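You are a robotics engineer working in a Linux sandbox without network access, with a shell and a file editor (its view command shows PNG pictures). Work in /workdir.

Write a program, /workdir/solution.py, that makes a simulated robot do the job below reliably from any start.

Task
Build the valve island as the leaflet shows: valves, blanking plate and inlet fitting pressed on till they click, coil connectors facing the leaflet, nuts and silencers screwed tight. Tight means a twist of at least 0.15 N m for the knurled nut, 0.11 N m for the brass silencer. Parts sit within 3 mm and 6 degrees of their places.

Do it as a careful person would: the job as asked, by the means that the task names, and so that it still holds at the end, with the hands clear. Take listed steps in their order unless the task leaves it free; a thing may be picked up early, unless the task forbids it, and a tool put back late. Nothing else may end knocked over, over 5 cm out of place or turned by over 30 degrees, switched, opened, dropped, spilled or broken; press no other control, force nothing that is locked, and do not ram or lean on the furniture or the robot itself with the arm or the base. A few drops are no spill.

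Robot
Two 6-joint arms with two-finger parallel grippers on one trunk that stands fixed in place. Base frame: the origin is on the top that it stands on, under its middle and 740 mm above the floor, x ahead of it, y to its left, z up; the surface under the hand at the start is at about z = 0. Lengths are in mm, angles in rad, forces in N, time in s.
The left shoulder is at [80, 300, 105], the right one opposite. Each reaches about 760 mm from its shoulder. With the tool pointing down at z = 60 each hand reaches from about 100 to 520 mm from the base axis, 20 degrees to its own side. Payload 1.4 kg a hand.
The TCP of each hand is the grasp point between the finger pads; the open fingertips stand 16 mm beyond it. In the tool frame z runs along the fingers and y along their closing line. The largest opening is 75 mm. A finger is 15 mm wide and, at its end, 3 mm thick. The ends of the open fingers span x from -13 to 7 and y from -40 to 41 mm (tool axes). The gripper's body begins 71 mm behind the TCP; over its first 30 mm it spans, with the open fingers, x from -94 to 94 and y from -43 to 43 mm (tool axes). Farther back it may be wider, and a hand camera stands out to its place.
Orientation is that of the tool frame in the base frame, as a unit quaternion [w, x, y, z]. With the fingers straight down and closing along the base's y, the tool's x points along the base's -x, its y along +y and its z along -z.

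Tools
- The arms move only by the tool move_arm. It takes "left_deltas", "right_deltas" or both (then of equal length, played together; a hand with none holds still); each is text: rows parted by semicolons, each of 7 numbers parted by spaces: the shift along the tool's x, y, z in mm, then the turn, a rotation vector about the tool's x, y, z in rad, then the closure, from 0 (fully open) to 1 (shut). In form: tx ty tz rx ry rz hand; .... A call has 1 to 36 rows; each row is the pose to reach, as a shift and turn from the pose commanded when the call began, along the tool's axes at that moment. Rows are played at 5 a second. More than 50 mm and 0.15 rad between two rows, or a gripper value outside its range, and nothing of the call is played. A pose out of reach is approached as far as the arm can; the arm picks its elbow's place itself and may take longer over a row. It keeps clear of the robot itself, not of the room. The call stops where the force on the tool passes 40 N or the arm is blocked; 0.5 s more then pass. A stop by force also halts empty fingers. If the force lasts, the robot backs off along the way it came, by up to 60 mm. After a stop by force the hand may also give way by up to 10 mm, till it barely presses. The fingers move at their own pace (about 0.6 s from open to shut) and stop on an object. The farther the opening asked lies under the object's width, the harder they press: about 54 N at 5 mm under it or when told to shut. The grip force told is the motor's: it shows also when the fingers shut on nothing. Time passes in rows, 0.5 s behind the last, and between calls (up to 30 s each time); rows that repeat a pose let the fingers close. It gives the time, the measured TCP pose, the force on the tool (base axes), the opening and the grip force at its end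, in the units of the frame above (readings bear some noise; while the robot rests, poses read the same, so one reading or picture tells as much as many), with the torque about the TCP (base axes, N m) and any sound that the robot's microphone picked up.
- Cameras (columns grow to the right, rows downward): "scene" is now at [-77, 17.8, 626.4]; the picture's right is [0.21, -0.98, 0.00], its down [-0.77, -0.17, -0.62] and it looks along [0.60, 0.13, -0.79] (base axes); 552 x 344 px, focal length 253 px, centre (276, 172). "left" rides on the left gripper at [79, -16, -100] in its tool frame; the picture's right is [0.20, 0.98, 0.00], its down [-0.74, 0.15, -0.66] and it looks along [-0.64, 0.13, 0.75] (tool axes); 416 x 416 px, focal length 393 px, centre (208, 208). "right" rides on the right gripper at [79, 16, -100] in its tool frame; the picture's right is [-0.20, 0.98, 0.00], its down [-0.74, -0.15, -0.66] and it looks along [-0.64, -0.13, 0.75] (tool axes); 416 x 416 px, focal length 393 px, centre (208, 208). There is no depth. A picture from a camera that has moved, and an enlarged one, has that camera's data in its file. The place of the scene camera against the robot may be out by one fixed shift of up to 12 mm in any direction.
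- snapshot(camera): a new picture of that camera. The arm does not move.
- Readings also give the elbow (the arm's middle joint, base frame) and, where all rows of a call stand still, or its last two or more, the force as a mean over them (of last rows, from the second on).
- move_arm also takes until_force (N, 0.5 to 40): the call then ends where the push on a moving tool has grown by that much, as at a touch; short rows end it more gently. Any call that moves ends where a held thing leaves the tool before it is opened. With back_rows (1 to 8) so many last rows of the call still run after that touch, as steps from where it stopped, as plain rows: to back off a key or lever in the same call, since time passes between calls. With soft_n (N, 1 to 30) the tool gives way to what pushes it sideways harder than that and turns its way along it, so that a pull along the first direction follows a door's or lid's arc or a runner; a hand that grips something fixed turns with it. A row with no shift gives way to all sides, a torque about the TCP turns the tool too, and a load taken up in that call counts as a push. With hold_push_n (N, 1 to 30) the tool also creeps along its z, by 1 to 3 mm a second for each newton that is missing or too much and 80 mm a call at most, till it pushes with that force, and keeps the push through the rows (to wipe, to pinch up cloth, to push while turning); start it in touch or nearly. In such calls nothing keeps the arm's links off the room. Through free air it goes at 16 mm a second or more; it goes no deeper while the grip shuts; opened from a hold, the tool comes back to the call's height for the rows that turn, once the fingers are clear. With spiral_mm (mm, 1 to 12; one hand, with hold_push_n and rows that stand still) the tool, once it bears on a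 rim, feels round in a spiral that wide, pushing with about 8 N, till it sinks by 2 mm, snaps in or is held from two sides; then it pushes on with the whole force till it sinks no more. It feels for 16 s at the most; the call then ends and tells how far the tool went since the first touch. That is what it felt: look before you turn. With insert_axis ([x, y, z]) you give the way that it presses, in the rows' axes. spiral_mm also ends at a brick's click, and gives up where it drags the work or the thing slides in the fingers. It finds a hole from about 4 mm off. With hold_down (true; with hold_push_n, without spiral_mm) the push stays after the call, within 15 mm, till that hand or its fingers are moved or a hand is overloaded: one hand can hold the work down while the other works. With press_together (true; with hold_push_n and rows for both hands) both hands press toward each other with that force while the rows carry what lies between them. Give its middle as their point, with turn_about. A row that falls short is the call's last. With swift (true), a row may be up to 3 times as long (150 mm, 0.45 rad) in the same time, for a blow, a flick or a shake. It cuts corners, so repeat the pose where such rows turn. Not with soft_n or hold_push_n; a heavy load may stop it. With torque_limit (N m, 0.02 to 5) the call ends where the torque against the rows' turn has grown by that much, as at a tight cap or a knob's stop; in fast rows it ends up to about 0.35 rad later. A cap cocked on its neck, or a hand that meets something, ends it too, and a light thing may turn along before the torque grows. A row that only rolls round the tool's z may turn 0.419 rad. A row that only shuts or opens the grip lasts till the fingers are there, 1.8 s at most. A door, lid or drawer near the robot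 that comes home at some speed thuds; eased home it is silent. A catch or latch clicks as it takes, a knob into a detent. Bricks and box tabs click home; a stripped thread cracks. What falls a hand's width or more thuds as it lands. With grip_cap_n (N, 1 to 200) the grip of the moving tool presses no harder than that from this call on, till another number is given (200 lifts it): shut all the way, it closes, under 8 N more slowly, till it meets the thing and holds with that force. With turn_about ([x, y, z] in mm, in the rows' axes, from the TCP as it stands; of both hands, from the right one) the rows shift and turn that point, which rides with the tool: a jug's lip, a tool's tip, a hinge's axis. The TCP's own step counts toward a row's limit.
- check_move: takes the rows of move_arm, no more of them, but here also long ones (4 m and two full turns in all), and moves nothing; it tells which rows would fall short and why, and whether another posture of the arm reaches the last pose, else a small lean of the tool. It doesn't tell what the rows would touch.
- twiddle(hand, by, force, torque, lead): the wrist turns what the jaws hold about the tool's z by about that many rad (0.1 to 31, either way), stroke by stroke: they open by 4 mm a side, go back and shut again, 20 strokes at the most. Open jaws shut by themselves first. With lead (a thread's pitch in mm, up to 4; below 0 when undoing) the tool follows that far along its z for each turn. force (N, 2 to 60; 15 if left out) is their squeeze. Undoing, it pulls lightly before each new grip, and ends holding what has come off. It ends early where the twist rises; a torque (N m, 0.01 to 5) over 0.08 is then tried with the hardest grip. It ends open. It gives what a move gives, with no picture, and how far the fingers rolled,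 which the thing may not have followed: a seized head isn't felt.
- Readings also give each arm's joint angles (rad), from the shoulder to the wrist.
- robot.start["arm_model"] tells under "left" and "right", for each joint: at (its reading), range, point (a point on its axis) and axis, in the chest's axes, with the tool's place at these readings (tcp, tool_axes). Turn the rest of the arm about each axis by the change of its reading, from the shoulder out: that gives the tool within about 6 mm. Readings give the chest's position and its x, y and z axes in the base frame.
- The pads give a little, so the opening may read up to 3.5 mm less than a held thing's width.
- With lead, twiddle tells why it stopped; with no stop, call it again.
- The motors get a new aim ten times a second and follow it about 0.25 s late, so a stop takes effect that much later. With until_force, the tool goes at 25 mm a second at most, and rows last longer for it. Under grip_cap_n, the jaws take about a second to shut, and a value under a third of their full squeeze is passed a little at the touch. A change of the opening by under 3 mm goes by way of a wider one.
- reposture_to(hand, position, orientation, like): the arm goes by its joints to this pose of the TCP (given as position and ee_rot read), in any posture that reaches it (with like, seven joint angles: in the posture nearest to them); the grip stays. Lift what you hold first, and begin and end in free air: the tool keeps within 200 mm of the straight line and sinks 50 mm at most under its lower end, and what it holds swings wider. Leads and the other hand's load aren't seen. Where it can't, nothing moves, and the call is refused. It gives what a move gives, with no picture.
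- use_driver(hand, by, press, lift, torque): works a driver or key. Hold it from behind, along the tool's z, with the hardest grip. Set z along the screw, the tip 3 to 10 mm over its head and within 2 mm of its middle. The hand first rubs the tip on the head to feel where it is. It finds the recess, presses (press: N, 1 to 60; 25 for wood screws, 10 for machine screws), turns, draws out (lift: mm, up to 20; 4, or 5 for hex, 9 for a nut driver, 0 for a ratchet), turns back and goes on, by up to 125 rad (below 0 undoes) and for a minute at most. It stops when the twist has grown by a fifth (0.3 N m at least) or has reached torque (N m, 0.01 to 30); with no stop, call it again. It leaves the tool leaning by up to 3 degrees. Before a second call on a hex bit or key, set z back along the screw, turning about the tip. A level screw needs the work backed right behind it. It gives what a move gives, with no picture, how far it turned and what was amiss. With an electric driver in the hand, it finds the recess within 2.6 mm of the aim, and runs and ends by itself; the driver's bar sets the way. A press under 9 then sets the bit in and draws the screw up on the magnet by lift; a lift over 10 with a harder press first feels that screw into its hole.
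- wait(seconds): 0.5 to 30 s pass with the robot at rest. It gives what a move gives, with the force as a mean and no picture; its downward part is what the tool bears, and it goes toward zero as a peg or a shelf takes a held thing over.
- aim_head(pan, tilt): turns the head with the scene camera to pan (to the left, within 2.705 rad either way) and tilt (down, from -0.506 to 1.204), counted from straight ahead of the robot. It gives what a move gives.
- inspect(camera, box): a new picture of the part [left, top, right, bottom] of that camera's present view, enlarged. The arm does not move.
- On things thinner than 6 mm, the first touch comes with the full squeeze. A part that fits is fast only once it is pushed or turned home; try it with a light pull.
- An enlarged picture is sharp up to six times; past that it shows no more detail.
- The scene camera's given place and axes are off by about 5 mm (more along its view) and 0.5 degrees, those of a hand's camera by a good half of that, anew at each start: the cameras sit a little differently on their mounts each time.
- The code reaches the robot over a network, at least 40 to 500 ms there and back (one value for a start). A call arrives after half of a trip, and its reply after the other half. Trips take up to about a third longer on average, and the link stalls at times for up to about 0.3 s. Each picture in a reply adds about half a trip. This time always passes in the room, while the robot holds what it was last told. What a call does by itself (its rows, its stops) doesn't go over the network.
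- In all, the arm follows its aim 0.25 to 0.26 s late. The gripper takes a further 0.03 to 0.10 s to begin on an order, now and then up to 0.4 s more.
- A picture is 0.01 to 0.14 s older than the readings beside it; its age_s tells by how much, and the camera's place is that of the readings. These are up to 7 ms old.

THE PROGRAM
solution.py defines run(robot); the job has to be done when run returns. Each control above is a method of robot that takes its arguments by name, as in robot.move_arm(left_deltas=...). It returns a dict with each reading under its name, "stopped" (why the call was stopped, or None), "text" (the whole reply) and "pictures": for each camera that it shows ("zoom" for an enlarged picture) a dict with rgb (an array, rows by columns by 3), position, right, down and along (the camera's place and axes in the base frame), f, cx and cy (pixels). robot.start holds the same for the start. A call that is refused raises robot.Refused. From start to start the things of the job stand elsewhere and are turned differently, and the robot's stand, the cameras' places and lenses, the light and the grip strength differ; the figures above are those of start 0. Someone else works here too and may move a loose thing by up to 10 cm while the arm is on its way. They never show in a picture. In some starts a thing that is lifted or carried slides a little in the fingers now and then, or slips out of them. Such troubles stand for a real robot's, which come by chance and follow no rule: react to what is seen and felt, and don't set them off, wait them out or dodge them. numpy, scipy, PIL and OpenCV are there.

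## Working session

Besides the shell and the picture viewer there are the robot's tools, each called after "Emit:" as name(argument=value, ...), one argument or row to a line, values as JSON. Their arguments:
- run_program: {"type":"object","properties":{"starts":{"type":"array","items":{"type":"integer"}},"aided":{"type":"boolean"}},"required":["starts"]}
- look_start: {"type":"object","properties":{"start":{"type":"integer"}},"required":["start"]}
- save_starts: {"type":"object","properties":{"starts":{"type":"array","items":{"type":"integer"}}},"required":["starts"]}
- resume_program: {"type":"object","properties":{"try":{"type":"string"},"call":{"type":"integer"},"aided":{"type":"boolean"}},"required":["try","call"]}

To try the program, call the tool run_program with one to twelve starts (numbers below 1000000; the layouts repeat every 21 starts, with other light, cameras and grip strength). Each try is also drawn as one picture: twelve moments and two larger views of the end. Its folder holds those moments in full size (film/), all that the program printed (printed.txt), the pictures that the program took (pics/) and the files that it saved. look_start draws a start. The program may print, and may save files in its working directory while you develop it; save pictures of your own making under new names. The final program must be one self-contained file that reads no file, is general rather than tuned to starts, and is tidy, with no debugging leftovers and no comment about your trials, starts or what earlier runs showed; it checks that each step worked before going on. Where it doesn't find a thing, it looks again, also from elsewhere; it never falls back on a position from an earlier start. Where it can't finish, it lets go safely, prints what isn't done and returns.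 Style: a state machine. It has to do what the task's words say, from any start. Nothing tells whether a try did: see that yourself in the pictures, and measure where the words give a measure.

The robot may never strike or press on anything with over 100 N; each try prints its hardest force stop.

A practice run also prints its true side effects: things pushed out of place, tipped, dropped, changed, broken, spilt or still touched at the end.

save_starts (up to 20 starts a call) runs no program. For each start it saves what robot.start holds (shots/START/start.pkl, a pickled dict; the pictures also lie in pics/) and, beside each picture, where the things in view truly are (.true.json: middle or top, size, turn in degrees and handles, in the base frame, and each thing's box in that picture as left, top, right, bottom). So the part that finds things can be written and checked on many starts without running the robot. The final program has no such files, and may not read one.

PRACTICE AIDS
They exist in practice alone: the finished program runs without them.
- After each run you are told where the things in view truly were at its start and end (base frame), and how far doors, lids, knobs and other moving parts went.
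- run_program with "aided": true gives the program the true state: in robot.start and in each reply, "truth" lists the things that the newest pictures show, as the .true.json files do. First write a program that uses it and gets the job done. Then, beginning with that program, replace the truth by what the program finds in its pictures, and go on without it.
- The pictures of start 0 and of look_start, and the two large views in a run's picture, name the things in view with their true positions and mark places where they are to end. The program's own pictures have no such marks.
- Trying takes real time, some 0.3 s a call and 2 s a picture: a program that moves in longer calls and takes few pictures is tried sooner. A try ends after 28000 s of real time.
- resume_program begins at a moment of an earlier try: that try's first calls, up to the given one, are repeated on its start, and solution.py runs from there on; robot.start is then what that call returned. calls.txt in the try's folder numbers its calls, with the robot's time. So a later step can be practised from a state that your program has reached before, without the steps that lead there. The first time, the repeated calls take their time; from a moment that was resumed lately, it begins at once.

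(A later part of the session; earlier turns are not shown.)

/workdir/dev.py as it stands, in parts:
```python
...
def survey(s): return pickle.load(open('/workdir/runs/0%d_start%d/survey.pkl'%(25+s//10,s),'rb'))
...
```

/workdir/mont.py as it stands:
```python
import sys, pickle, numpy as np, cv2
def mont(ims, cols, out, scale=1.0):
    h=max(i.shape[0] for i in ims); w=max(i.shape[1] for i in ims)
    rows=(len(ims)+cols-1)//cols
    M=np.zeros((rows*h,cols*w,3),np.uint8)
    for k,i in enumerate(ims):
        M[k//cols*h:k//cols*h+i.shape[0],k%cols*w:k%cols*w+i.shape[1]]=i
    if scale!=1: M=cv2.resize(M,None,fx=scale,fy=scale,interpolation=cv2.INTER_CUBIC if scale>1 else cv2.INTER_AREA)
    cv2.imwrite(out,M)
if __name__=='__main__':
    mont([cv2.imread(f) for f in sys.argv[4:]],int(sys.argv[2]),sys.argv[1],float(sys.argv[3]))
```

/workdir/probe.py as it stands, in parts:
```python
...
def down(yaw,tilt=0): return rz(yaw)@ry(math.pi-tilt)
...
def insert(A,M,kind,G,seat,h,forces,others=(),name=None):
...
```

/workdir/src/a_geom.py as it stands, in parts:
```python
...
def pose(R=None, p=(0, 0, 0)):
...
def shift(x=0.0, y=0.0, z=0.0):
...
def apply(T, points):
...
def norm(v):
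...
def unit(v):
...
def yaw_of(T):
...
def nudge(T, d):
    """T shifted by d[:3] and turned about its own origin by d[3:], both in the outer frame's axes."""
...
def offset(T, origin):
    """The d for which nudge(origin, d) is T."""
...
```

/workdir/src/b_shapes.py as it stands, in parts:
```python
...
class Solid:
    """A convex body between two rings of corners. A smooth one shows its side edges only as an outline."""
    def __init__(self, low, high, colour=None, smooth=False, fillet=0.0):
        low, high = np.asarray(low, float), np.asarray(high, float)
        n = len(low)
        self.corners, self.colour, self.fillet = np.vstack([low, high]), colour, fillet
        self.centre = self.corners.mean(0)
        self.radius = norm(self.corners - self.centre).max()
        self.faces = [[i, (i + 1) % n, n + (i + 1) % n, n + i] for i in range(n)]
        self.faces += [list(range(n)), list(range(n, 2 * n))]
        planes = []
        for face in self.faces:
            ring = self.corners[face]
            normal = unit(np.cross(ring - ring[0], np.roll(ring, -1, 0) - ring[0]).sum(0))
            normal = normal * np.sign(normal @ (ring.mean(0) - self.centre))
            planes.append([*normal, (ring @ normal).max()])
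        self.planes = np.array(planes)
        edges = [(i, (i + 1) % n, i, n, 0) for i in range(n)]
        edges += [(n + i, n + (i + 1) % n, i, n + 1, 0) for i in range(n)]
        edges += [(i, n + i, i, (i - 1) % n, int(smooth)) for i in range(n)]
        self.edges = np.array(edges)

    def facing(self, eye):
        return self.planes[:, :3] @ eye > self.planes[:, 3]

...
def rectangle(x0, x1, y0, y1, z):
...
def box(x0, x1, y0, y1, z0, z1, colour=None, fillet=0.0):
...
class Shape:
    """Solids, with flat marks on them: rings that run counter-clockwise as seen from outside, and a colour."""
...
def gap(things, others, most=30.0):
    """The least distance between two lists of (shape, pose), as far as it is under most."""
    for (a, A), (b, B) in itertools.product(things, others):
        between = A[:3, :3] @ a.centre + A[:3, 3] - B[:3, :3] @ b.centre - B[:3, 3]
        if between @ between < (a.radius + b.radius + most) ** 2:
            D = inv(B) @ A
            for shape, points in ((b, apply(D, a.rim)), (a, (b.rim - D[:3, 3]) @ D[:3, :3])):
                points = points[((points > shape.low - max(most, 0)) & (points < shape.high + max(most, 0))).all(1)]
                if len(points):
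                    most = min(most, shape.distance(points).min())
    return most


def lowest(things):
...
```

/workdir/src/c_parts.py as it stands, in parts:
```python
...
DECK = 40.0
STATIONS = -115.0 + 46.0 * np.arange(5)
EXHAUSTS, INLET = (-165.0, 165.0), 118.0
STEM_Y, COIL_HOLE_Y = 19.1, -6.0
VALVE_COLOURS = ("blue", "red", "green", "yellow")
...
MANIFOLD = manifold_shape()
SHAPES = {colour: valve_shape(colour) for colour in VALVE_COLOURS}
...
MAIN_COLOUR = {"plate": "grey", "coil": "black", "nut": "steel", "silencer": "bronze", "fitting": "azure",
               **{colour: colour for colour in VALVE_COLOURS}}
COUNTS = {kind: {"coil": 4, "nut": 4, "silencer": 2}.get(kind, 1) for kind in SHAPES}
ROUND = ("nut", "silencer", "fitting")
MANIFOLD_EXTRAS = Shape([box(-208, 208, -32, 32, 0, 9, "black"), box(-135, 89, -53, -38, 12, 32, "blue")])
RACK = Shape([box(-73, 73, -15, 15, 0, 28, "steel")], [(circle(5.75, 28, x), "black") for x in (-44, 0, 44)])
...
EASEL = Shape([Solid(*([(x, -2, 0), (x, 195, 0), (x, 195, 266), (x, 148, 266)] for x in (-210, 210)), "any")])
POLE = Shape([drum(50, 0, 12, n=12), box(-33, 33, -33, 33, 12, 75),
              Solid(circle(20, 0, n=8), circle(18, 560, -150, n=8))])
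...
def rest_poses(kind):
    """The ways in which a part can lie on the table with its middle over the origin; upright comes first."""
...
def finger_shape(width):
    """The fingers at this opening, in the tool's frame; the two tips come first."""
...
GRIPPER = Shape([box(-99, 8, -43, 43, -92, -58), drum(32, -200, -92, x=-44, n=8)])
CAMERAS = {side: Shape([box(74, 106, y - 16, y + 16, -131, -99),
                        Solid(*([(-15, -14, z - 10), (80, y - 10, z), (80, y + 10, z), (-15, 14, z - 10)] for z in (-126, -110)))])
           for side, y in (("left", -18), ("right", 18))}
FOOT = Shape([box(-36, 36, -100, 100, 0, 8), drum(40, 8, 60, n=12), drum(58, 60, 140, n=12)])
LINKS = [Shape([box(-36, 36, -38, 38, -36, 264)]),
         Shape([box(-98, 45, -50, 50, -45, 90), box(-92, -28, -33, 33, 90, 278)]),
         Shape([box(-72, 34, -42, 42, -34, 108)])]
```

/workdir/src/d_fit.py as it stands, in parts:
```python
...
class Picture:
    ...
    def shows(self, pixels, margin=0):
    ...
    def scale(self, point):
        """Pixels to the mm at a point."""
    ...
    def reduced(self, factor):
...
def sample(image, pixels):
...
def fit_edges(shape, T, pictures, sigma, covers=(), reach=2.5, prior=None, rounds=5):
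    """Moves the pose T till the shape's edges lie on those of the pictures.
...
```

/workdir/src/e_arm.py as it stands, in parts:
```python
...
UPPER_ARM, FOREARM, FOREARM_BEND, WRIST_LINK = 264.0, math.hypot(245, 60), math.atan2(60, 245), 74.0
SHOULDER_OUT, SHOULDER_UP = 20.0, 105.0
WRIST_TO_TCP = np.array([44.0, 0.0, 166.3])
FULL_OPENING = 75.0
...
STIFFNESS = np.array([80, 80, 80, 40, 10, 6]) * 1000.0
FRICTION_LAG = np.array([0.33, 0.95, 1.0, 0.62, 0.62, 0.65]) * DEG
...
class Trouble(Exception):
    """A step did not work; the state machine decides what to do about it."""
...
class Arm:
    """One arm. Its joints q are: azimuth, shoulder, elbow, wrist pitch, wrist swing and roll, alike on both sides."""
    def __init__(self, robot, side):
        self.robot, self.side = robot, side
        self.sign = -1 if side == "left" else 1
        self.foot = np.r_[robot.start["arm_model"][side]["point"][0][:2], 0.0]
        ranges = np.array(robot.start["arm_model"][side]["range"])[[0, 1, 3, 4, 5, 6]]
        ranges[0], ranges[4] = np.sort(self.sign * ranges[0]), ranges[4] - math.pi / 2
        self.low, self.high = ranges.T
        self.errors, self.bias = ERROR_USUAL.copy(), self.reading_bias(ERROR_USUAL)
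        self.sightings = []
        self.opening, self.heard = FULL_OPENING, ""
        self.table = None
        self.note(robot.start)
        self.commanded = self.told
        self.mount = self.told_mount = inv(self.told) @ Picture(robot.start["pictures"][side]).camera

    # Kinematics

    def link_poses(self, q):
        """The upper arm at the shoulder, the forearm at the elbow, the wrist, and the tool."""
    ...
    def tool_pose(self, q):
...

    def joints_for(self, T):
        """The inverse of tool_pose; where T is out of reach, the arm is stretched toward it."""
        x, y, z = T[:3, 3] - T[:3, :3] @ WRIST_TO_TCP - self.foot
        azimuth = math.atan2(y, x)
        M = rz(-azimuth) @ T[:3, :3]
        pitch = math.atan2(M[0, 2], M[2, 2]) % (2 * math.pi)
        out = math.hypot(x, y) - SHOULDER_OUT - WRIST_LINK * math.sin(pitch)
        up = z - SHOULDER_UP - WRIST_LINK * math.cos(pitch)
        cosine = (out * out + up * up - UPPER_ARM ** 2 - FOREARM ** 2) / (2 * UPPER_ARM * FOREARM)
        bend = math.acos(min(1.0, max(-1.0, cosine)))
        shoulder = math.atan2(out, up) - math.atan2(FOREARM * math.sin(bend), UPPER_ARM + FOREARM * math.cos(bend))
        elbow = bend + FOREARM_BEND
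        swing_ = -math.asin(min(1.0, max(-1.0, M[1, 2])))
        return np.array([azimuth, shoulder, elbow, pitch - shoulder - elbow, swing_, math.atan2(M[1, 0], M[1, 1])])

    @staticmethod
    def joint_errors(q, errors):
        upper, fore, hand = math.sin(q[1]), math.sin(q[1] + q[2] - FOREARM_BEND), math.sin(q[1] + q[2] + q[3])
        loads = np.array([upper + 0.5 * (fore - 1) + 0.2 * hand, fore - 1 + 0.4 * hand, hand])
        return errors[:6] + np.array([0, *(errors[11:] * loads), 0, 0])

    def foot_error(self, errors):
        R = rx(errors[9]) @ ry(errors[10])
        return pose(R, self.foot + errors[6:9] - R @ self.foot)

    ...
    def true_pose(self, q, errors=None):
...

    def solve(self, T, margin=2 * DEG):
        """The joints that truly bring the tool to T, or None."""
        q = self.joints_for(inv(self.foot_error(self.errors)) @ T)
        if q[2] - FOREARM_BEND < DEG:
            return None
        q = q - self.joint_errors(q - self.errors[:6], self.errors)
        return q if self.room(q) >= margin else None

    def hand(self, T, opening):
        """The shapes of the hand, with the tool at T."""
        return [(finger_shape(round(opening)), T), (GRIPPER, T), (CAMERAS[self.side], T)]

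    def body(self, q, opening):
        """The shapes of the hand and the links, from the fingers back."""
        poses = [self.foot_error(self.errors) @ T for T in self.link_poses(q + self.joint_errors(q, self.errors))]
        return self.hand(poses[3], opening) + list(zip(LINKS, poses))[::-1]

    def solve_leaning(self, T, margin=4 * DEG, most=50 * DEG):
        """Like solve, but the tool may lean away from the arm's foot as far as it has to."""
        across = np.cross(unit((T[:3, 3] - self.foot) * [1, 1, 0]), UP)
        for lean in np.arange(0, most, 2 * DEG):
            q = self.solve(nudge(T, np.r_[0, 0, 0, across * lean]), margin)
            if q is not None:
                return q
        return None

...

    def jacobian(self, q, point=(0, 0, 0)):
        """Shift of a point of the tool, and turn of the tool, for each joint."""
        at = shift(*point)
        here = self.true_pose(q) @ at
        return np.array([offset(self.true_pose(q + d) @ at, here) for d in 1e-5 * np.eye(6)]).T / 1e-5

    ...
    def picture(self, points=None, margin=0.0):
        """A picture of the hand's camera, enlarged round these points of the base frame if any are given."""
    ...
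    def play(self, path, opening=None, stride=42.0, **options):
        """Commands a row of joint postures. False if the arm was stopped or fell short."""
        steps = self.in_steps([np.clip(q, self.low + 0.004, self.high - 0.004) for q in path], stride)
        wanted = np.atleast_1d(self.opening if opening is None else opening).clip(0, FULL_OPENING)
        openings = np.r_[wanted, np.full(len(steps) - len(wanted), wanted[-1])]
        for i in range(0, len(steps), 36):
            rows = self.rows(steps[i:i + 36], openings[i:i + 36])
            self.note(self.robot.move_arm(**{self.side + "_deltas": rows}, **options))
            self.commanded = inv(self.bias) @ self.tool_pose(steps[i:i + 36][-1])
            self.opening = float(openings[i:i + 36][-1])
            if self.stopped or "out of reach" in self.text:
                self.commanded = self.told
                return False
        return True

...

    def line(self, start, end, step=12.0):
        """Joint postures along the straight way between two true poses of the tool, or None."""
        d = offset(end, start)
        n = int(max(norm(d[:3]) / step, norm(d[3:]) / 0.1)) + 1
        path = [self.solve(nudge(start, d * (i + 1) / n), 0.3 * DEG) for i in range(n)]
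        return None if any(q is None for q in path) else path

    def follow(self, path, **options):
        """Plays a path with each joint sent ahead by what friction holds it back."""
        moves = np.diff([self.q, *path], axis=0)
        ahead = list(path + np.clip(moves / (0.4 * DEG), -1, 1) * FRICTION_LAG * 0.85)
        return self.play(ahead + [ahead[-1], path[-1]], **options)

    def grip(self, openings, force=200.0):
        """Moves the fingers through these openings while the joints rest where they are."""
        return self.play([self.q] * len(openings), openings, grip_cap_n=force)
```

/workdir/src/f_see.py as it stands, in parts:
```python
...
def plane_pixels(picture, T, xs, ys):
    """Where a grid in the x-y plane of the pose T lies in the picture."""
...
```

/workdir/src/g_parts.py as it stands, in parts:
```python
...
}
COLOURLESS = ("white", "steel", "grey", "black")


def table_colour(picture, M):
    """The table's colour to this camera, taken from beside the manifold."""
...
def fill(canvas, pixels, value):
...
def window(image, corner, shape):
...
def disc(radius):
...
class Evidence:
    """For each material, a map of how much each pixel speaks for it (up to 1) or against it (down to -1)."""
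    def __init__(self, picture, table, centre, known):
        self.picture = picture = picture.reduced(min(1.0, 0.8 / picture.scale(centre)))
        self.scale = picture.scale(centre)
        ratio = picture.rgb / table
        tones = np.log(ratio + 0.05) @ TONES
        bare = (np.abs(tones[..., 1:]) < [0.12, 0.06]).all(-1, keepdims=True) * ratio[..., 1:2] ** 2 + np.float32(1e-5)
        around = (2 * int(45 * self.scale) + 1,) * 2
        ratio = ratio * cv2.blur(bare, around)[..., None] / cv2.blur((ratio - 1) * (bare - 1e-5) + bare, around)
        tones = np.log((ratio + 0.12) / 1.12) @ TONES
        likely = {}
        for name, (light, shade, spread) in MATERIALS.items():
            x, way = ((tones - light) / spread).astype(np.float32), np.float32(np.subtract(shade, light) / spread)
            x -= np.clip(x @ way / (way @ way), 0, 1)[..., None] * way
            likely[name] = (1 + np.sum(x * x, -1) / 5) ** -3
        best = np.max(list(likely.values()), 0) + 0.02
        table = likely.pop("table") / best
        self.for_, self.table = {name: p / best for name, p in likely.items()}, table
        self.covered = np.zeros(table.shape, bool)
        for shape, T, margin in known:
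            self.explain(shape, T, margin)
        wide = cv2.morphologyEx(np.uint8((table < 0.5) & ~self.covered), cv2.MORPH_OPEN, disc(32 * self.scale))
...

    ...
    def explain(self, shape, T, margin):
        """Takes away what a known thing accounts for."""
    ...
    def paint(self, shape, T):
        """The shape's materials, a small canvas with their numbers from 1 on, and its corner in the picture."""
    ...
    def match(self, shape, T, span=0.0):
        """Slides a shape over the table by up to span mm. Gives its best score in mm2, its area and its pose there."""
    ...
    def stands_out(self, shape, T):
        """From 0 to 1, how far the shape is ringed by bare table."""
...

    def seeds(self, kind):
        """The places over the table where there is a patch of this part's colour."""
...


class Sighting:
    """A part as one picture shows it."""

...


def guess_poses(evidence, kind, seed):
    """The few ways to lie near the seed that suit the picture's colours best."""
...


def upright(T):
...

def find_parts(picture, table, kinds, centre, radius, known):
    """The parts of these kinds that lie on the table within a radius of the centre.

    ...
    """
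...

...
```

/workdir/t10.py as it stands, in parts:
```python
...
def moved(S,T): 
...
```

View /workdir/tmp/a.png

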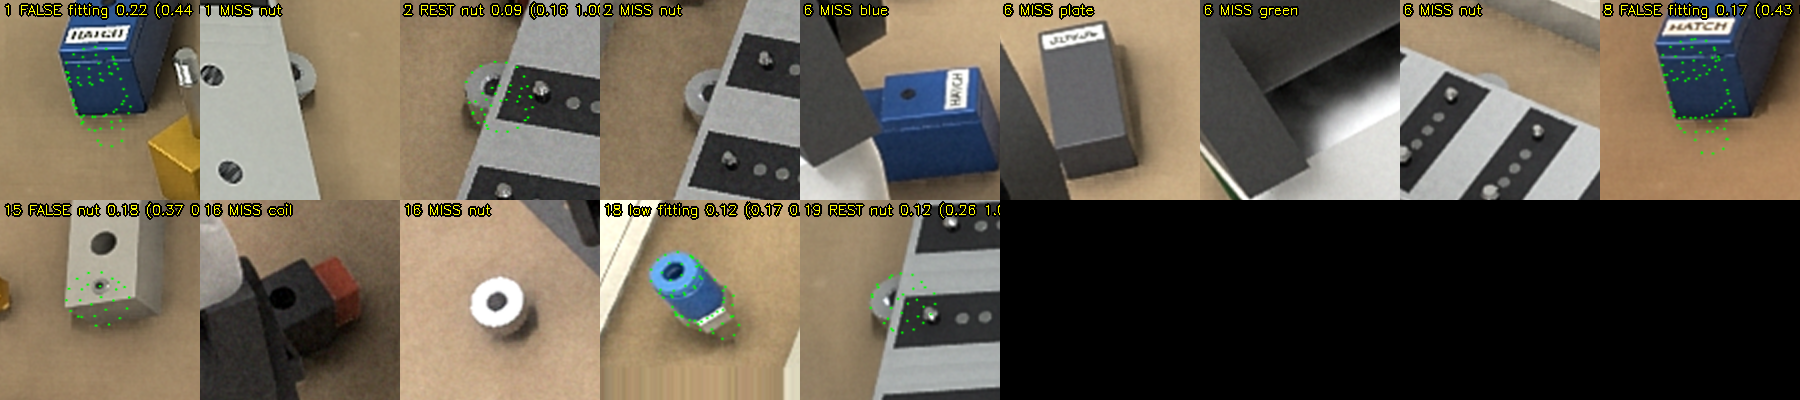

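```bash
cd /workdir; python3 - <<'E'
a=open('src/e_arm.py').read()
i=a.index('    def joints_for(self, T):'); j=a.index('    def foot_error')
a=a[:i]+'''    def joints_for(self, T):
        """The inverse of tool_pose, for one pose or many; where one is out of reach, the arm stretches toward it."""
        x, y, z = (T[..., :3, 3] - T[..., :3, :3] @ WRIST_TO_TCP - self.foot).T
        radius, rows = np.hypot(x, y), np.swapaxes(T.T, 0, 1)
        ahead, aside = (x * rows[0] + y * rows[1]) / radius, (x * rows[1] - y * rows[0]) / radius
        pitch = np.arctan2(ahead[2], rows[2, 2]) % (2 * math.pi)
        out, up = radius - SHOULDER_OUT - WRIST_LINK * np.sin(pitch), z - SHOULDER_UP - WRIST_LINK * np.cos(pitch)
        cosine = (out * out + up * up - UPPER_ARM ** 2 - FOREARM ** 2) / (2 * UPPER_ARM * FOREARM)
        bend = np.arccos(np.clip(cosine, -1, 1))
        shoulder = np.arctan2(out, up) - np.arctan2(FOREARM * np.sin(bend), UPPER_ARM + FOREARM * np.cos(bend))
        elbow = bend + FOREARM_BEND
        return np.array([np.arctan2(y, x), shoulder, elbow, pitch - shoulder - elbow,
                         -np.arcsin(np.clip(aside[2], -1, 1)), np.arctan2(aside[0], aside[1])]).T

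    @staticmethod
    def joint_errors(q, errors):
        levers = np.sin(np.cumsum(q[..., 1:4], -1) - [0, FOREARM_BEND, 0]) - [0, 1, 0]
        loads = levers @ np.array([[1, 0, 0], [0.5, 1, 0], [0.2, 0.4, 1]])
        return errors[:6] + (errors[11:] * loads) @ np.eye(3, 6, 1)

'''+a[j:]
i=a.index('    def solve(self, T'); j=a.index('    def hand(self')
a=a[:i]+'''    def postures(self, T):
        """The joints that truly bring the tool to one pose or many, and the least room that they have to their ends."""
        true = self.joints_for(inv(self.foot_error(self.errors)) @ T)
        q = true - self.joint_errors(true - self.errors[:6], self.errors)
        to_straight = np.minimum(true, q)[..., 2] - FOREARM_BEND
        return q, np.minimum(np.minimum(q - self.low, self.high - q).min(-1), to_straight / 4 - DEG)

    def solve(self, T, margin=DEG):
        q, room = self.postures(T)
        if np.min(room) < margin:
            raise Trouble("a pose is out of reach")
        return q

    def above(self, T, heights):
        """Postures at these heights over the pose T; the tool leans away from the arm's foot where it has to."""
        across = np.cross(unit((T[:3, 3] - self.foot) * [1, 1, 0]), UP)
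        leaning = np.array([nudge(T, np.r_[0, 0, 0, across * lean * DEG]) for lean in range(45)])
        options = (self.postures(shift(z=height) @ leaning) for height in heights)
        return [q[np.argmax(np.minimum(room, 2.5 * DEG))] for q, room in options]

'''+a[j:]
i=a.index('    def solve_leaning'); j=a.index('    def jacobian')
a=a[:i]+a[j:]
i=a.index('    def hand(self'); j=a.index('    def jacobian')
a=a[:i]+'''    def body(self, q, opening):
        """The shapes of the fingers, the gripper, the camera, the wrist, the forearm and the upper arm."""
        poses = self.foot_error(self.errors) @ np.array(self.link_poses(q + self.joint_errors(q, self.errors)))
        hand = (finger_shape(round(opening)), GRIPPER, CAMERAS[self.side])
        return [(shape, poses[3]) for shape in hand] + list(zip(LINKS, poses))[::-1]

'''+a[j:]
a=a.replace("        self.table = None\n","        self.table = self.load = None\n")
a=a.replace('''                self.commanded = self.told
                return False
''','''                self.commanded = self.told
                if self.stopped:
                    raise Trouble(f"the {self.side} arm was stopped: {self.stopped}")
                return False
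''').replace('"""Commands a row of joint postures. False if the arm was stopped or fell short."""','"""Commands a row of joint postures. False if the arm fell short."""')
i=a.index('    def line(self'); j=a.index('    def follow')
a=a[:i]+'''    def line(self, start, end, step):
        """Joint postures along the straight way between two true poses of the tool."""
        d = offset(end, start)
        n = int(max(norm(d[:3]) / step, norm(d[3:]) / 0.1)) + 1
        return self.solve(np.array([nudge(start, d * (i + 1) / n) for i in range(n)]), 0.0)

'''+a[j:]
a=a.replace('''    def grip(self''','''    def dip(self, depth):
        """Lowers the tool by the shoulder alone, which keeps it from drifting sideways; below zero it rises."""
        q, shoulder = self.q, np.eye(6)[1]
        angle = -depth / self.jacobian(q)[2, 1]
        shares = np.linspace(0, 1, int(abs(depth) / 2) + 2)[1:]
        self.play([q + shoulder * (np.sign(angle) * FRICTION_LAG[1] + angle * share) for share in shares])

    def pushing(self, q, force, point):
        """The aim with which a point of the tool bears down with this force while the joints stand at q."""
        return q - self.jacobian(q, point)[2] * force / STIFFNESS

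    def push(self, force, point):
        aim = self.pushing(self.q, force, point)
        self.play([*np.linspace(self.aim, aim, 4)[1:], aim])

    def grip(self''')
open('src/e_arm.py','w').write(a)

b=open('src/b_shapes.py').read()
b=b.replace("self.corners, self.colour, self.fillet = np.vstack([low, high]), colour, fillet","self.corners, self.colour, self.smooth, self.fillet = np.vstack([low, high]), colour, smooth, fillet")
b=b.replace('''    def facing(self''','''    def moved(self, T):
        return Solid(*np.split(apply(T, self.corners), 2), self.colour, self.smooth, self.fillet)

    def facing(self''').replace("for (a, A), (b, B) in itertools","for (a, A, *_), (b, B, *_) in itertools")
open('src/b_shapes.py','w').write(b)

c=open('src/c_parts.py').read()
i=c.index('CAMERAS = '); j=c.index('FOOT = ')
c=c[:i]+'''CAMERAS = {side: Shape([box(-13, 13, -14, 14, -15, 15).moved(pose(ry(-40 * DEG), (90, y, -115))),
                        Solid(rectangle(-17, -13, -12, 12, -136), rectangle(78, 88, y - 10, y + 10, -112))])
           for side, y in (("left", -18), ("right", 18))}
'''+c[j:]
open('src/c_parts.py','w').write(c)

g=open('src/g_parts.py').read()
g=g.replace('''        self.picture = picture = picture.reduced(min(1.0, 0.8 / picture.scale(centre)))
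''','''        self.full, self.known = picture, known
        self.picture = picture = picture.reduced(min(1.0, 0.8 / picture.scale(centre)))
''').replace('''        best = np.max(list''','''        likely["steel"] = np.maximum(likely["steel"], 0.8 * likely["white"])
        best = np.max(list''')
g=g.replace('''    def seeds(self''','''    def denies(self, shape, T):
        """Whether the picture shows bare table where the shape should be."""
        _, canvas, corner = self.paint(shape, T)
        return canvas.any() and window(self.table, corner, canvas.shape)[canvas > 0].mean() > 0.75

    def seeds(self''')
i=g.index('class Sighting'); j=g.index('def guess_poses')
g=g[:i]+'''class Part:
    """A loose part as it was last seen: the area in mm2 that spoke for it, and how well it fitted, from 0 to 1."""

    def __init__(self, kind, T, score, quality):
        self.kind, self.shape, self.T, self.score, self.quality = kind, SHAPES[kind], T, score, quality

    @property
    def middle(self):
        return apply(self.T, self.shape.centre)

    @property
    def merit(self):
        return self.score * self.quality

    def overlaps(self, other):
        return norm(self.middle - other.middle) < 14 or gap([(self.shape, self.T)], [(other.shape, other.T)], 0) < -3


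'''+g[j:]
i=g.index('def find_parts')
g=g[:i]+'''def rate(evidence, kind, fit):
    score, area, _ = evidence.match(SHAPES[kind], fit.T)
    score *= fit.support * (1 if upright(fit.T) else 0.85)
    ring = min(1.0, evidence.stands_out(SHAPES[kind], fit.T) / 0.6)
    return Part(kind, fit.T, score, score / max(area, 1) * ring ** (1.5 if MAIN_COLOUR[kind] in COLOURLESS else 0.5))


def find_parts(evidence, kinds, centre, radius):
    """The parts of these kinds that lie on the table within a radius of the centre."""
    candidates, found = [], []
    for kind in kinds:
        for seed in evidence.seeds(kind):
            if norm((seed - centre)[:2]) < radius + SHAPES[kind].radius:
                candidates += [(kind, fit_edges(SHAPES[kind], T, [evidence.full], [3, 3, 0.5, 0.004, 0.004, 0.08],
                                                evidence.known, reach=3, rounds=4))
                               for T in guess_poses(evidence, kind, seed)]
    while True:
        parts = [rate(evidence, kind, fit) for kind, fit in candidates]
        parts = [p for p in parts if p.quality > DOUBTFUL and not any(p.overlaps(other) for other in found)]
        if not parts:
            return [p for p in found if norm((p.middle - centre)[:2]) < radius]
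        found.append(max(parts, key=lambda p: p.score))
        evidence.explain(found[-1].shape, found[-1].T, 2)
'''
g=g.replace('''COLOURLESS = ("white", "steel", "grey", "black")
''','''COLOURLESS = ("white", "steel", "grey", "black")
DOUBTFUL, CERTAIN = 0.1, 0.22
''')
open('src/g_parts.py','w').write(g)
E
cat > src/h_world.py <<'E'


# ----------------------------------------------------------------------------------------------------------
# What is known of the workplace
# ----------------------------------------------------------------------------------------------------------

# How high over its place a part first meets the pins, the hole or the stem; and the pitch of those that are screwed.
MEETS_AT = {"silencer": 9.0, "fitting": 13.0, "coil": 38.0, "nut": 10.0}
PITCH = {"silencer": 1.67, "nut": 1.25}
CELL = 10.0
CELLS_X, CELLS_Y = np.arange(-700, 701, CELL), np.arange(-400, 401, CELL)


class Slot:
    """A place on the island, in the manifold's frame, and the leaflet's step in which it is filled."""

    def __init__(self, step, kind, x, y, z, under=None):
        self.step, self.kind, self.shape, self.seat, self.under = step, kind, SHAPES[kind], shift(x, y, z), under
        self.meets_at = MEETS_AT.get(kind, 7.2)
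        self.clicks = kind not in PITCH and kind != "coil"
        self.filled = self.done = False
        self.troubles = 0

    def __str__(self):
        name = self.kind + " valve" * (self.kind in VALVE_COLOURS)
        return f"{name} on the {self.under}" if self.under else name


def island_slots(order):
    slots = [Slot(2, "silencer", x, 0, DECK - 9) for x in EXHAUSTS] + [Slot(3, "fitting", INLET, 0, DECK - 14)]
    for x, kind in zip(STATIONS, order):
        slots.append(Slot(3 if kind == "plate" else 4, kind, x, 0, DECK))
        if kind != "plate":
            slots.append(Slot(5, "coil", x, STEM_Y - COIL_HOLE_Y, DECK + 28, slots[-1]))
            slots.append(Slot(6, "nut", x, STEM_Y, DECK + 56, slots[-1]))
    return sorted(slots, key=lambda s: s.step)


class World:
    """Things are (shape, pose, how far in mm the pose may be off)."""

    def __init__(self, arms):
        self.arms, self.M = arms, None
        self.fixtures, self.slots, self.loose = [(POLE, pose(), 12)], [], []
        self.bare = np.zeros((len(CELLS_Y), len(CELLS_X)), bool)

    def fixed_things(self, but=()):
        things = self.fixtures + [(s.shape, self.M @ s.seat, 4) for s in self.slots if s.filled and s not in but]
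        for arm in self.arms:
            if arm not in but:
                things += [(shape, T, 10) for shape, T in [(FOOT, shift(*arm.foot)), *arm.body(arm.q, arm.width)]]
        return things

    def obstacles(self, *but):
        """All things but these arms, parts and slots."""
        return self.fixed_things(but) + [(p.shape, p.T, 3) for p in self.loose if p not in but]

    def island(self):
        """The manifold with the parts on it that can sit in one way only, and the other parts on it."""
        exact = [s for s in self.slots if s.done and s.clicks and s.kind not in ROUND]
        solids = [solid.moved(s.seat) for s in exact for solid in s.shape.solids]
        marks = [(apply(s.seat, ring), colour) for s in exact for ring, colour in s.shape.marks]
        others = [(s.shape, self.M @ s.seat, 1.5) for s in self.slots if s.filled and s not in exact]
        return Shape(MANIFOLD.solids + solids, MANIFOLD.marks + marks), others

    def left_over(self, kind):
        return COUNTS[kind] - sum(s.filled and s.kind == kind for s in self.slots)

    def missing(self):
        """The kinds of which fewer loose parts are known than there must be."""
        return [k for k in SHAPES if sum(p.kind == k and p.quality > CERTAIN for p in self.loose) < self.left_over(k)]

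    def notice(self, evidence, centre, radius):
        """Takes in what a picture shows of the table within a radius of the centre, and gives the parts there."""
        pixels = plane_pixels(evidence.picture, self.M, CELLS_X, CELLS_Y)
        self.bare |= evidence.picture.shows(pixels) & (sample(evidence.table * ~evidence.covered, pixels) > 0.7)
        self.loose = [p for p in self.loose
                      if norm((p.middle - centre)[:2]) > radius - 15 or not evidence.denies(p.shape, p.T)]
        found = find_parts(evidence, [kind for kind in SHAPES if self.left_over(kind)], centre, radius)
        for part in found:
            rivals = [p for p in self.loose if p.overlaps(part)]
            if all(part.merit > p.merit * (0.3 if p.kind == part.kind else 1) for p in rivals):
                self.loose = [p for p in self.loose if p not in rivals] + [part]
        return found

    def forget_surplus(self):
        ranked = sorted(self.loose, key=lambda p: -p.quality)
        self.loose = [p for kind in SHAPES for p in [p for p in ranked if p.kind == kind][:self.left_over(kind)]]

    def free_spots(self, part):
        """A few places on the bare table where this part could be set down, within easy reach of one arm or both."""
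        free = cv2.morphologyEx(np.uint8(self.bare), cv2.MORPH_CLOSE, disc(2))
        for shape, T, _ in self.obstacles(part, *self.arms) + [(FOOT, shift(*arm.foot), 0) for arm in self.arms]:
            fill(free, (apply(inv(self.M) @ T, shape.corners)[:, :2] - [CELLS_X[0], CELLS_Y[0]]) / CELL, 0)
        room = CELL * cv2.distanceTransform(np.pad(free, 1), cv2.DIST_L2, 5)[1:-1, 1:-1].ravel()
        points = apply(self.M, np.dstack(np.meshgrid(CELLS_X, CELLS_Y, 0)).reshape(-1, 3))
        near, far = (norm(points - arm.foot) for arm in self.arms)
        worth = 3 * np.minimum(room, part.shape.radius + 45) - 0.1 * norm(points - part.middle)
        worth[room < part.shape.radius + 12] = -np.inf
        spots = []
        for strain in (np.abs(near - 300), np.maximum(near, far), np.abs(near - 420), np.abs(near - 340)):
            best = np.argmax(worth - 0.6 * strain)
            if np.isfinite(worth[best]):
                spots.append(points[best])
                worth[norm(points - points[best]) < 60] = -np.inf
        return spots
E
cat > src/i_plan.py <<'E'


# ----------------------------------------------------------------------------------------------------------
# Planning: ways for an arm, and the grips that bring a part to its place
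# ----------------------------------------------------------------------------------------------------------

PAD, TIP = np.array([-2.0, 0.0, 8.0]), np.array([1.0, 0.0, 16.0])
SELF_MARGIN, TRAVEL_MARGIN = 10.0, 15.0
FOLDED = np.array([0.0, -14.0, 110.0, 82.0, 0.0, 0.0]) * DEG

# Where the pads may take a part: the axis that they close along, the point between them, the width, and a penalty.
VALVE_HOLDS = [(0, (0, -4, 16), 26, 0), (0, (0, -20, 22), 26, 1.5), (0, (0, 20, 19), 26, 2), (1, (0, 0, 17), 70, 8),
               (2, (0, -16, 17), 34, 1)]
HOLDS = {
    "plate": [(0, (0, 0, 12.5), 26, 0), (0, (0, -20, 12.5), 26, 2), (0, (0, 20, 12.5), 26, 2), (0, (0, 0, 8), 26, 1),
              (0, (0, 0, 4), 26, 1), (1, (0, 0, 12.5), 70, 8), (1, (0, 0, 4), 70, 8), (2, (0, 0, 8), 16, 1)],
    "coil": [(0, (0, -6, 14), 24, 0), (0, (0, -6, 21), 24, 1), (1, (0, 0, 14), 44, 3), (2, (0, -8, 14), 28, 1)],
    "nut": [(0, (0, 0, 12), 22, 0), (0, (0, 0, 8), 22, 1), (0, (0, 0, 5), 22, 2)],
    "silencer": [(0, (0, 0, 27), 16, 0), (0, (0, 0, 35), 16, 1.5)],
    "fitting": [(0, (0, 0, 28), 17.5, 0), (0, (0, 0, 34), 17.5, 1.5)],
    **{colour: VALVE_HOLDS for colour in VALVE_COLOURS},
}


def clearance(arm, q, obstacles, opening=None, most=TRAVEL_MARGIN):
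    """How far the arm and its load keep off the obstacles and off the arm itself; bulky links count 3 mm less."""
    body = arm.body(q, arm.width if opening is None else opening)
    front = body[:1] + ([(arm.load.shape, body[0][1] @ arm.load.T)] if arm.load and opening is None else [])
    own = gap(front + body[1:3], [(FOOT, shift(*arm.foot)), body[5]], SELF_MARGIN)
    if own < SELF_MARGIN:
        return own - SELF_MARGIN
    return min(gap(front, obstacles, most), gap(body[1:], obstacles, most + 3) - 3, lowest(body[1:]) - 3)


def height(arm, q):
    """Of the lowest point of the hand and its load."""
    hand = arm.body(q, arm.width)[:3]
    return lowest(hand + ([(arm.load.shape, hand[0][1] @ arm.load.T)] if arm.load else []))


def plan_route(arm, goal, obstacles):
    """Joint postures that take the arm to the goal: up by the shoulder, across, if need be folded, and down."""
    def lifted(q, level):
        while height(arm, q) < level and q[1] > -45 * DEG:
            q = q - np.eye(6)[1] * DEG
        return q

    def least_clearance(route, enough):
        least = TRAVEL_MARGIN
        for a, b in zip([start] + route, route):
            for q in np.linspace(a, b, int(np.abs(b - a) @ [600, 600, 400, 250, 180, 130] / 35) + 2)[1:]:
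                least = min(least, clearance(arm, q, obstacles), height(arm, q))
                if least < enough:
                    return least
        return least

    start, routes = arm.q, []
    for level in (85, 135, 190):
        routes.append([lifted(start, level), lifted(goal, level), goal])
    for route, roll in itertools.product(routes[:2], (0, -90 * DEG, 90 * DEG)):
        routes.append([route[0], *(np.r_[q[0], FOLDED[1:5], roll] for q in (start, goal)), *route[1:]])
    if norm(offset(arm.true_pose(goal), arm.tool)[:2]) < 60:
        routes.insert(0, [goal])
    wanted = min(clearance(arm, q, obstacles) for q in (start, goal)) - 2
    for enough in (wanted, min(wanted - 2, 6)):
        for route in routes:
            if least_clearance(route, enough) >= enough:
                return route
    raise Trouble(f"no clear way for the {arm.side} arm")


def plan_view(arm, target, distance, roll, obstacles):
    """A posture from which the hand's camera looks down on the target past the fingers, as steeply as it can."""
    azimuth = math.atan2(*(target - arm.foot)[1::-1])
    sight = unit(arm.mount[:3, 2] - 0.2 * arm.mount[:3, 1])
    poses, costs = [], []
    for tilt, sway, twist, stretch in itertools.product(range(0, 66, 5), (0, -20, 20), (0, -40, 40, -90, 90),
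                                                        (1, 1.25, 1.6, 2)):
        R = rz(azimuth) @ ry(math.pi - tilt * DEG) @ rx(sway * DEG) @ rz(roll + twist * DEG)
        poses.append(pose(R, target - R @ (arm.mount[:3, 3] + distance * stretch * sight)))
        costs.append(math.acos(-R[2] @ sight) / DEG + 40 * stretch + 0.6 * abs(sway) + 0.5 * abs(twist))
    postures, room = arm.postures(np.array(poses))
    for i in np.argsort(costs):
        q = postures[i]
        if room[i] > 3 * DEG and height(arm, q) > 85 and clearance(arm, q, obstacles, most=25) >= 25:
            return q
    return None


@functools.lru_cache(maxsize=None)
def grips(kind):
    """All ways to hold a part: the tool's poses in the part's frame, the widths and the penalties."""
    found = []
    for axis, point, width, penalty in HOLDS[kind]:
        for side in (1,) if kind in ROUND else (1, -1):
            y, z = side * np.eye(3)[axis], np.eye(3)[axis - 1]
            for turn in np.arange(36) * 10 * DEG:
                tool = pose(np.c_[np.cross(y, z), y, z] @ ry(turn), point) @ shift(*-PAD)
                found.append((tool, width, penalty))
    return tuple(np.array(column) for column in zip(*found))


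def off_the_table(tools):
    """Which of these poses of the tool keep the hand's camera, heel and fingertips above the table."""
    points, least = np.array([[90, 0, -115, 1], [-99, 0, -58, 1], [7, 0, 16, 1], [-4, 0, 16, 1]]), [19, 5, -1.5, -1.5]
    return (tools[..., 2, :] @ points.T > least).all(-1)


def rate_grip(arm, tool, width, part, obstacles):
    """The best opening for fingers that come down round a (shape, pose), and the play that they then have."""
    q, high = arm.above(tool, (0, 40))
    if gap(arm.body(q, width)[1:3], [part], 4) < 4:
        return width, 0.0
    options = []
    for spare in (9, 6, 4, 2.5):
        opening = min(width + 2 * spare, FULL_OPENING)
        play = min((opening - width) / 2, clearance(arm, q, obstacles, opening, 9))
        if options and play <= options[-1][1] and opening < options[-1][0]:
            break
        options.append((opening, play))
    opening, play = options[-1]
    return opening, min(play, clearance(arm, high, obstacles, opening, 9))


class Move:
    """An arm takes a part that lies at `source` with the tool at `grip` in the part's frame, and brings it to `target`."""

    def __init__(self, arm, grip, width, source, target, final):
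        self.arm, self.grip, self.width = arm, grip, width
        self.source, self.target, self.final = source, target, final


def plan_move(world, part, slot, shunned=()):
    """The first move of the cheapest series that brings a part to its slot, or just out of the way; or None.

    Between two moves the part is set down, to be taken anew from another side or by the other arm.
    shunned: tool poses with which taking hold has failed.
    """
    tools, widths, penalties = grips(part.kind)
    stops = [part.T, world.M @ slot.seat if slot else part.T]
    for spot in world.free_spots(part):
        for rest in rest_poses(part.kind)[:1 if upright(part.T) else None] if slot or norm(spot - part.middle) > 90 else ():
            yaws = [0] if part.kind in ROUND and abs(rest[2, 2]) > 0.9 else np.arange(12) * 30 * DEG
            stops += [pose(rz(yaw), spot) @ rest for yaw in yaws]
    spins = np.array([pose(rz(a)) for a in np.arange(24 if part.kind in ROUND else 1) * 15 * DEG])
    hands = (np.array(stops)[:, None] @ spins)[:, :, None] @ tools

    # A stable part may be let go askew, where the hand would otherwise meet the table.
    askew = np.zeros(hands.shape[:3])
    for _ in range(0 if upright(part.T) or part.kind in ("silencer", "fitting") else 2):
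        low = ~off_the_table(hands) & (np.arange(len(stops)) > 1)[:, None, None]
        askew += low
        for side in (-1, 1):
            chosen = low & (side * hands[..., 2, 0] > 0.4)
            hands[chosen] = shift(z=2) @ hands[chosen] @ pose(ry(-side * 10 * DEG), PAD) @ shift(*-PAD)

    usable = (np.abs(hands[..., 2, 1]) < 0.09) & (hands[..., 2, 2] < -0.45) & off_the_table(hands)
    usable[1] &= slot is not None
    rise = np.zeros(hands.shape)
    rise[1, ..., 2, 3] = slot.meets_at + 8 if slot else 0
    costs = np.full((len(world.arms), *usable.shape), np.inf)
    for arm, cost in zip(world.arms, costs):
        room = np.minimum(arm.postures(hands[usable])[1], arm.postures((hands + rise)[usable])[1]) / DEG
        cost[usable] = np.where(room > 2.5, np.clip(7 - room, 0, None) ** 2 / 8, np.inf)
        if slot and slot.kind in PITCH:
            cost[1] = np.max([np.roll(cost[1], k, 0) for k in range(8)], 0) + np.minimum(np.roll(cost[1], 11, 0), 0.5)
        cost += 4 * hands[..., 2, 0] ** 2 + penalties + 2 * askew + 2 * (arm is not world.arms[0])
        cost += np.clip(4 - (hands[..., 2, :] @ [*TIP, 1]), 0, None)

    # Nearness to other things is dear to reckon, so it is added only for the grips of the series that looks best.
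    rated = set()
    for _ in range(300):
        series = cheapest_series(np.where(askew > 0, np.inf, costs), costs, slot is not None)
        if series is None:
            return None
        if rated.issuperset(series):
            (a, _, _, g), (_, stop, _, _) = series[:2]
            source, target = (hands[index[1:]] @ inv(tools[g]) for index in series[:2])
            return Move(world.arms[a], tools[g], widths[g], source, target, stop == 1)
        for index in set(series) - rated:
            arm, hand, g = world.arms[index[0]], hands[index[1:]], index[3]
            obstacles = world.obstacles(part, arm, world.arms[0])
            play = rate_grip(arm, hand, widths[g], (part.shape, hand @ inv(tools[g])), obstacles)[1]
            costs[index] += max(0.0, 7 - play) ** 2 / 3 if play > 1.2 else np.inf
            costs[index] += 6 * sum(norm(offset(hand, T) * [1, 1, 1, 50, 50, 50]) < 15 for T in shunned)
            rated.add(index)
    return None


def cheapest_series(taking, leaving, to_slot):
    """Indices (arm, stop, spin, grip), by turns of taking and leaving the part, from stop 0 to stop 1 or to any other."""
    take, leave = taking.min(2), leaving.min(2)
    to_go = [np.full(take.shape[1], np.inf)]
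    to_go[0][slice(1, 2) if to_slot else slice(2, None)] = 0
    for _ in range(4):
        holding = (leave + to_go[-1][:, None]).min(1, keepdims=True)
        to_go.append(8 + (take + holding).min((0, 2)))
    moves = int(np.argmin([cost[0] for cost in to_go]))
    if not np.isfinite(to_go[moves][0]):
        return None
    series, stop = [], 0
    for rest in to_go[moves - 1::-1]:
        onward = leave + rest[:, None]
        a, g = np.unravel_index((take[:, stop] + onward.min(1)).argmin(), take[:, stop].shape)
        series.append((a, stop, taking[a, stop, :, g].argmin(), g))
        stop = onward[a, :, g].argmin()
        series.append((a, stop, leaving[a, stop, :, g].argmin(), g))
    return series
E
cat > t14.py <<'E'
from dev import *
LL=pickle.load(open('tmp/LL.pkl','rb'))
def make(s):
    D=survey(s); M=D['M']; dz=shift(z=-M[2,3]); M=dz@M
    for p in [D['man']]+[p for _,p in D['tiles']]: p.camera=dz@p.camera
    class r: start=pickle.load(open('shots/%d/start.pkl'%s,'rb'))
    arms=[Arm(r,h) for h in('left','right')]
    for A,q in zip(arms,D['q']): A.told=A.commanded=A.tool_pose(q)
    W=World(sorted(arms,key=lambda a:norm(a.foot-M[:3,3]))); W.M=M=pose(rz(yaw_of(M)),M[:3,3]); L=LL[s]
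    W.fixtures+=[(MANIFOLD,M,4),(MANIFOLD_EXTRAS,M,4),(RACK,M@shift(-97,122),4),(EASEL,pose(rz(yaw_of(L)),L[:3,3]*[1,1,0]),8)]
    W.slots=island_slots(('blue','red','plate','green','yellow'))
    fn='tmp/W%d.pkl'%s
    if os.path.exists(fn): W.loose,W.bare=pickle.load(open(fn,'rb'))
    else:
        tab=table_colour(D['man'],M)
        for (x,y),p in D['tiles']:
            c=apply(M,[x,y,0]); W.notice(Evidence(p,tab,c,W.fixed_things()),c,145); p._tones=None
        W.forget_surplus(); pickle.dump((W.loose,W.bare),open(fn,'wb'))
    return W
if __name__=='__main__':
  for s in map(int,sys.argv[1:]):
    W=make(s); out=[]; t0=time.time(); print(s,'missing',W.missing(),end=' ')
    for slot in W.slots:
        ps=sorted([p for p in W.loose if p.kind==slot.kind],key=lambda p:norm(p.middle-W.M[:3,3]))
        if not ps: continue
        p=ps[0]; txt=p.kind[:3]+':'
        for i in range(5):
            m=plan_move(W,p,slot)
            if m is None: txt+='NONE(%d)'%norm(p.middle-W.arms[0].foot); break
            T=m.source@m.grip; pl=rate_grip(m.arm,T,m.width,(p.shape,m.source),W.obstacles(p,m.arm,W.arms[0]))[1]
            txt+='%s%d%s%s'%('m' if m.arm is W.arms[0] else 'O',round(-math.asin(T[2,0])/DEG),'w' if m.width>40 else '','(%.0f)'%pl if pl<4 else '')
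            if m.final: break
            p.T=m.target
        out.append(txt); W.loose.remove(p); slot.filled=slot.done=True
    print('%.0fs'%(time.time()-t0),' '.join(out),flush=True)
E
(python3 t14.py 0 1 2 3 4 5 6 7 8 9 > tmp/o1 2>&1 & python3 t14.py 10 11 12 13 14 15 16 17 18 19 > tmp/o2 2>&1; wait); cat tmp/o1 tmp/o2
```

```text
0 missing [] 3s sil:m30 sil:m0 fit:m0 pla:NONE(729) blu:m0m10 red:m30 gre:NONE(483) yel:NONE(706) coi:m20 coi:m20 coi:m10 coi:m30 nut:m30 nut:m40 nut:m10 nut:m40
1 missing ['nut'] 3s sil:m10 sil:m0 fit:m0 pla:m20m0 blu:m40 red:NONE(711) gre:m10m0 yel:m30m10 coi:m10m10 coi:m0m10 coi:m10m10 coi:m0m10 nut:m30 nut:m10 nut:m30
2 missing ['nut'] 3s sil:m0 sil:m10 fit:m0 pla:m30m0 blu:O10 red:m0 gre:m10m0 yel:m0m10 coi:NONE(438) coi:m-20m10 coi:m20 coi:m20m10 nut:m10 nut:m20
3 missing ['yellow'] 2s sil:m20 sil:m30 fit:m0 pla:m0m0 blu:m0(3) red:m0m10 gre:m0 yel:m-29m-40m10 coi:m10(3) coi:m10 coi:m30 coi:m20m20 nut:m10 nut:m10 nut:m30 nut:NONE(698)
4 missing [] 3s sil:m0 sil:m30 fit:m0 pla:m0m0 blu:m0(4) red:m10 gre:m0 yel:m0m10 coi:m10 coi:m10 coi:m20 coi:NONE(607) nut:m0 nut:m20 nut:m40 nut:m50
5 missing [] 4s sil:m0 sil:m20 fit:m0 pla:m10 blu:m0 red:m0m10 gre:O0m0 yel:m10 coi:m0wm10 coi:m20m10 coi:NONE(681) coi:NONE(733) nut:NONE(434) nut:m10 nut:m30 nut:m40
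6 missing ['blue', 'green', 'yellow', 'plate', 'nut'] 2s sil:m0 sil:m10 fit:m-30 red:m0 coi:O30m10 coi:m0 coi:m10 coi:m10 nut:m0 nut:m0 nut:m20
7 missing [] 5s sil:m0 sil:m30 fit:m0 pla:m0(2) blu:m0m0 red:m10m10 gre:m50 yel:m40m10 coi:NONE(242) coi:m10 coi:m20m10 coi:m0m10 nut:m10 nut:m10 nut:m30 nut:m30
8 missing [] 3s sil:m20 sil:m0 fit:m-30 pla:NONE(611) blu:NONE(677) red:m10 gre:m10m0 yel:NONE(746) coi:m-30m20 coi:m20 coi:m10 coi:m-10m10 nut:m40(3) nut:m30 nut:m20 nut:m20
9 missing [] 3s sil:m0 sil:m10 fit:m0 pla:m40m0 blu:m10 red:m0w(2) gre:m0 yel:O20m10 coi:m10m10 coi:m10 coi:m20 coi:m10 nut:m0 nut:m40 nut:m20 nut:m30
10 missing [] 3s sil:m30 sil:m20 fit:m0 pla:m0 blu:m10m0 red:O0m10 gre:m0 yel:m10 coi:m10 coi:m10m10 coi:m20 coi:m30m10 nut:m50 nut:m20 nut:m20 nut:m20
11 missing [] 3s sil:NONE(374) sil:m20 fit:m0 pla:m0m0 blu:m0 red:NONE(741) gre:NONE(707) yel:m40m10 coi:m0m10 coi:m10 coi:m0 coi:m0m0 nut:m-20m10 nut:m10 nut:m0 nut:m0
12 missing ['fitting'] 4s sil:m20 sil:m50 fit:m0 pla:m20m0 blu:m10 red:m10 gre:NONE(595) yel:NONE(758) coi:O40w(1)m20 coi:m10m20 coi:m10 coi:m30 nut:m0m30 nut:m20 nut:m10 nut:m10
13 missing [] 8s sil:m0 sil:m10 fit:NONE(227) pla:m0m0 blu:m0(3)m0 red:m0m10 gre:m-20(2)m0 yel:m10 coi:m-10w(3)m10 coi:m10 coi:m20 coi:m50m10 nut:m0 nut:m0 nut:m10 nut:m40
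14 missing [] 5s sil:NONE(284) sil:m0 fit:m0 pla:NONE(750) blu:m0 red:m50m10 gre:m40w(2)m0 yel:m0 coi:m10wm20 coi:m10 coi:m10 coi:m0 nut:m20 nut:m-20(3)m10 nut:m0 nut:m0
15 missing [] 2s sil:m0 sil:m10 fit:m0 pla:m10 blu:O-20 red:m0m10 gre:O30m0 yel:m10 coi:m10 coi:m0 coi:m20 coi:m40m10 nut:m0 nut:m0 nut:m10 nut:m20
16 missing ['coil'] 4s sil:m0 sil:m0 fit:m-10 pla:m40m0 blu:m0 red:m-10 gre:m0 yel:m0m0 coi:m10 coi:m10 coi:m10 nut:m10 nut:m0 nut:m0 nut:O50
17 missing [] 4s sil:m0 sil:m20 fit:m0 pla:m0 blu:m0(4) red:O0 gre:m50w(2)m0 yel:m10 coi:m0m10 coi:m30m10 coi:m10 coi:m10m10 nut:m10 nut:m10 nut:m20 nut:m40
18 missing ['nut', 'fitting'] 8s sil:m0 sil:m20 fit:m-10 pla:m30m0 blu:O-10 red:m0m10 gre:m0 yel:m10 coi:m-20m10 coi:m20 coi:NONE(655) coi:NONE(696) nut:m10 nut:NONE(403) nut:m-10m20 nut:m30
19 missing ['nut'] 2s sil:m0 sil:m10 fit:m0 pla:m10 blu:O20 red:m10 gre:m0 yel:m0m10 coi:m30 coi:m10 coi:m10 coi:NONE(692) nut:NONE(388) nut:m20 nut:m10 nut:NONE(701)
```

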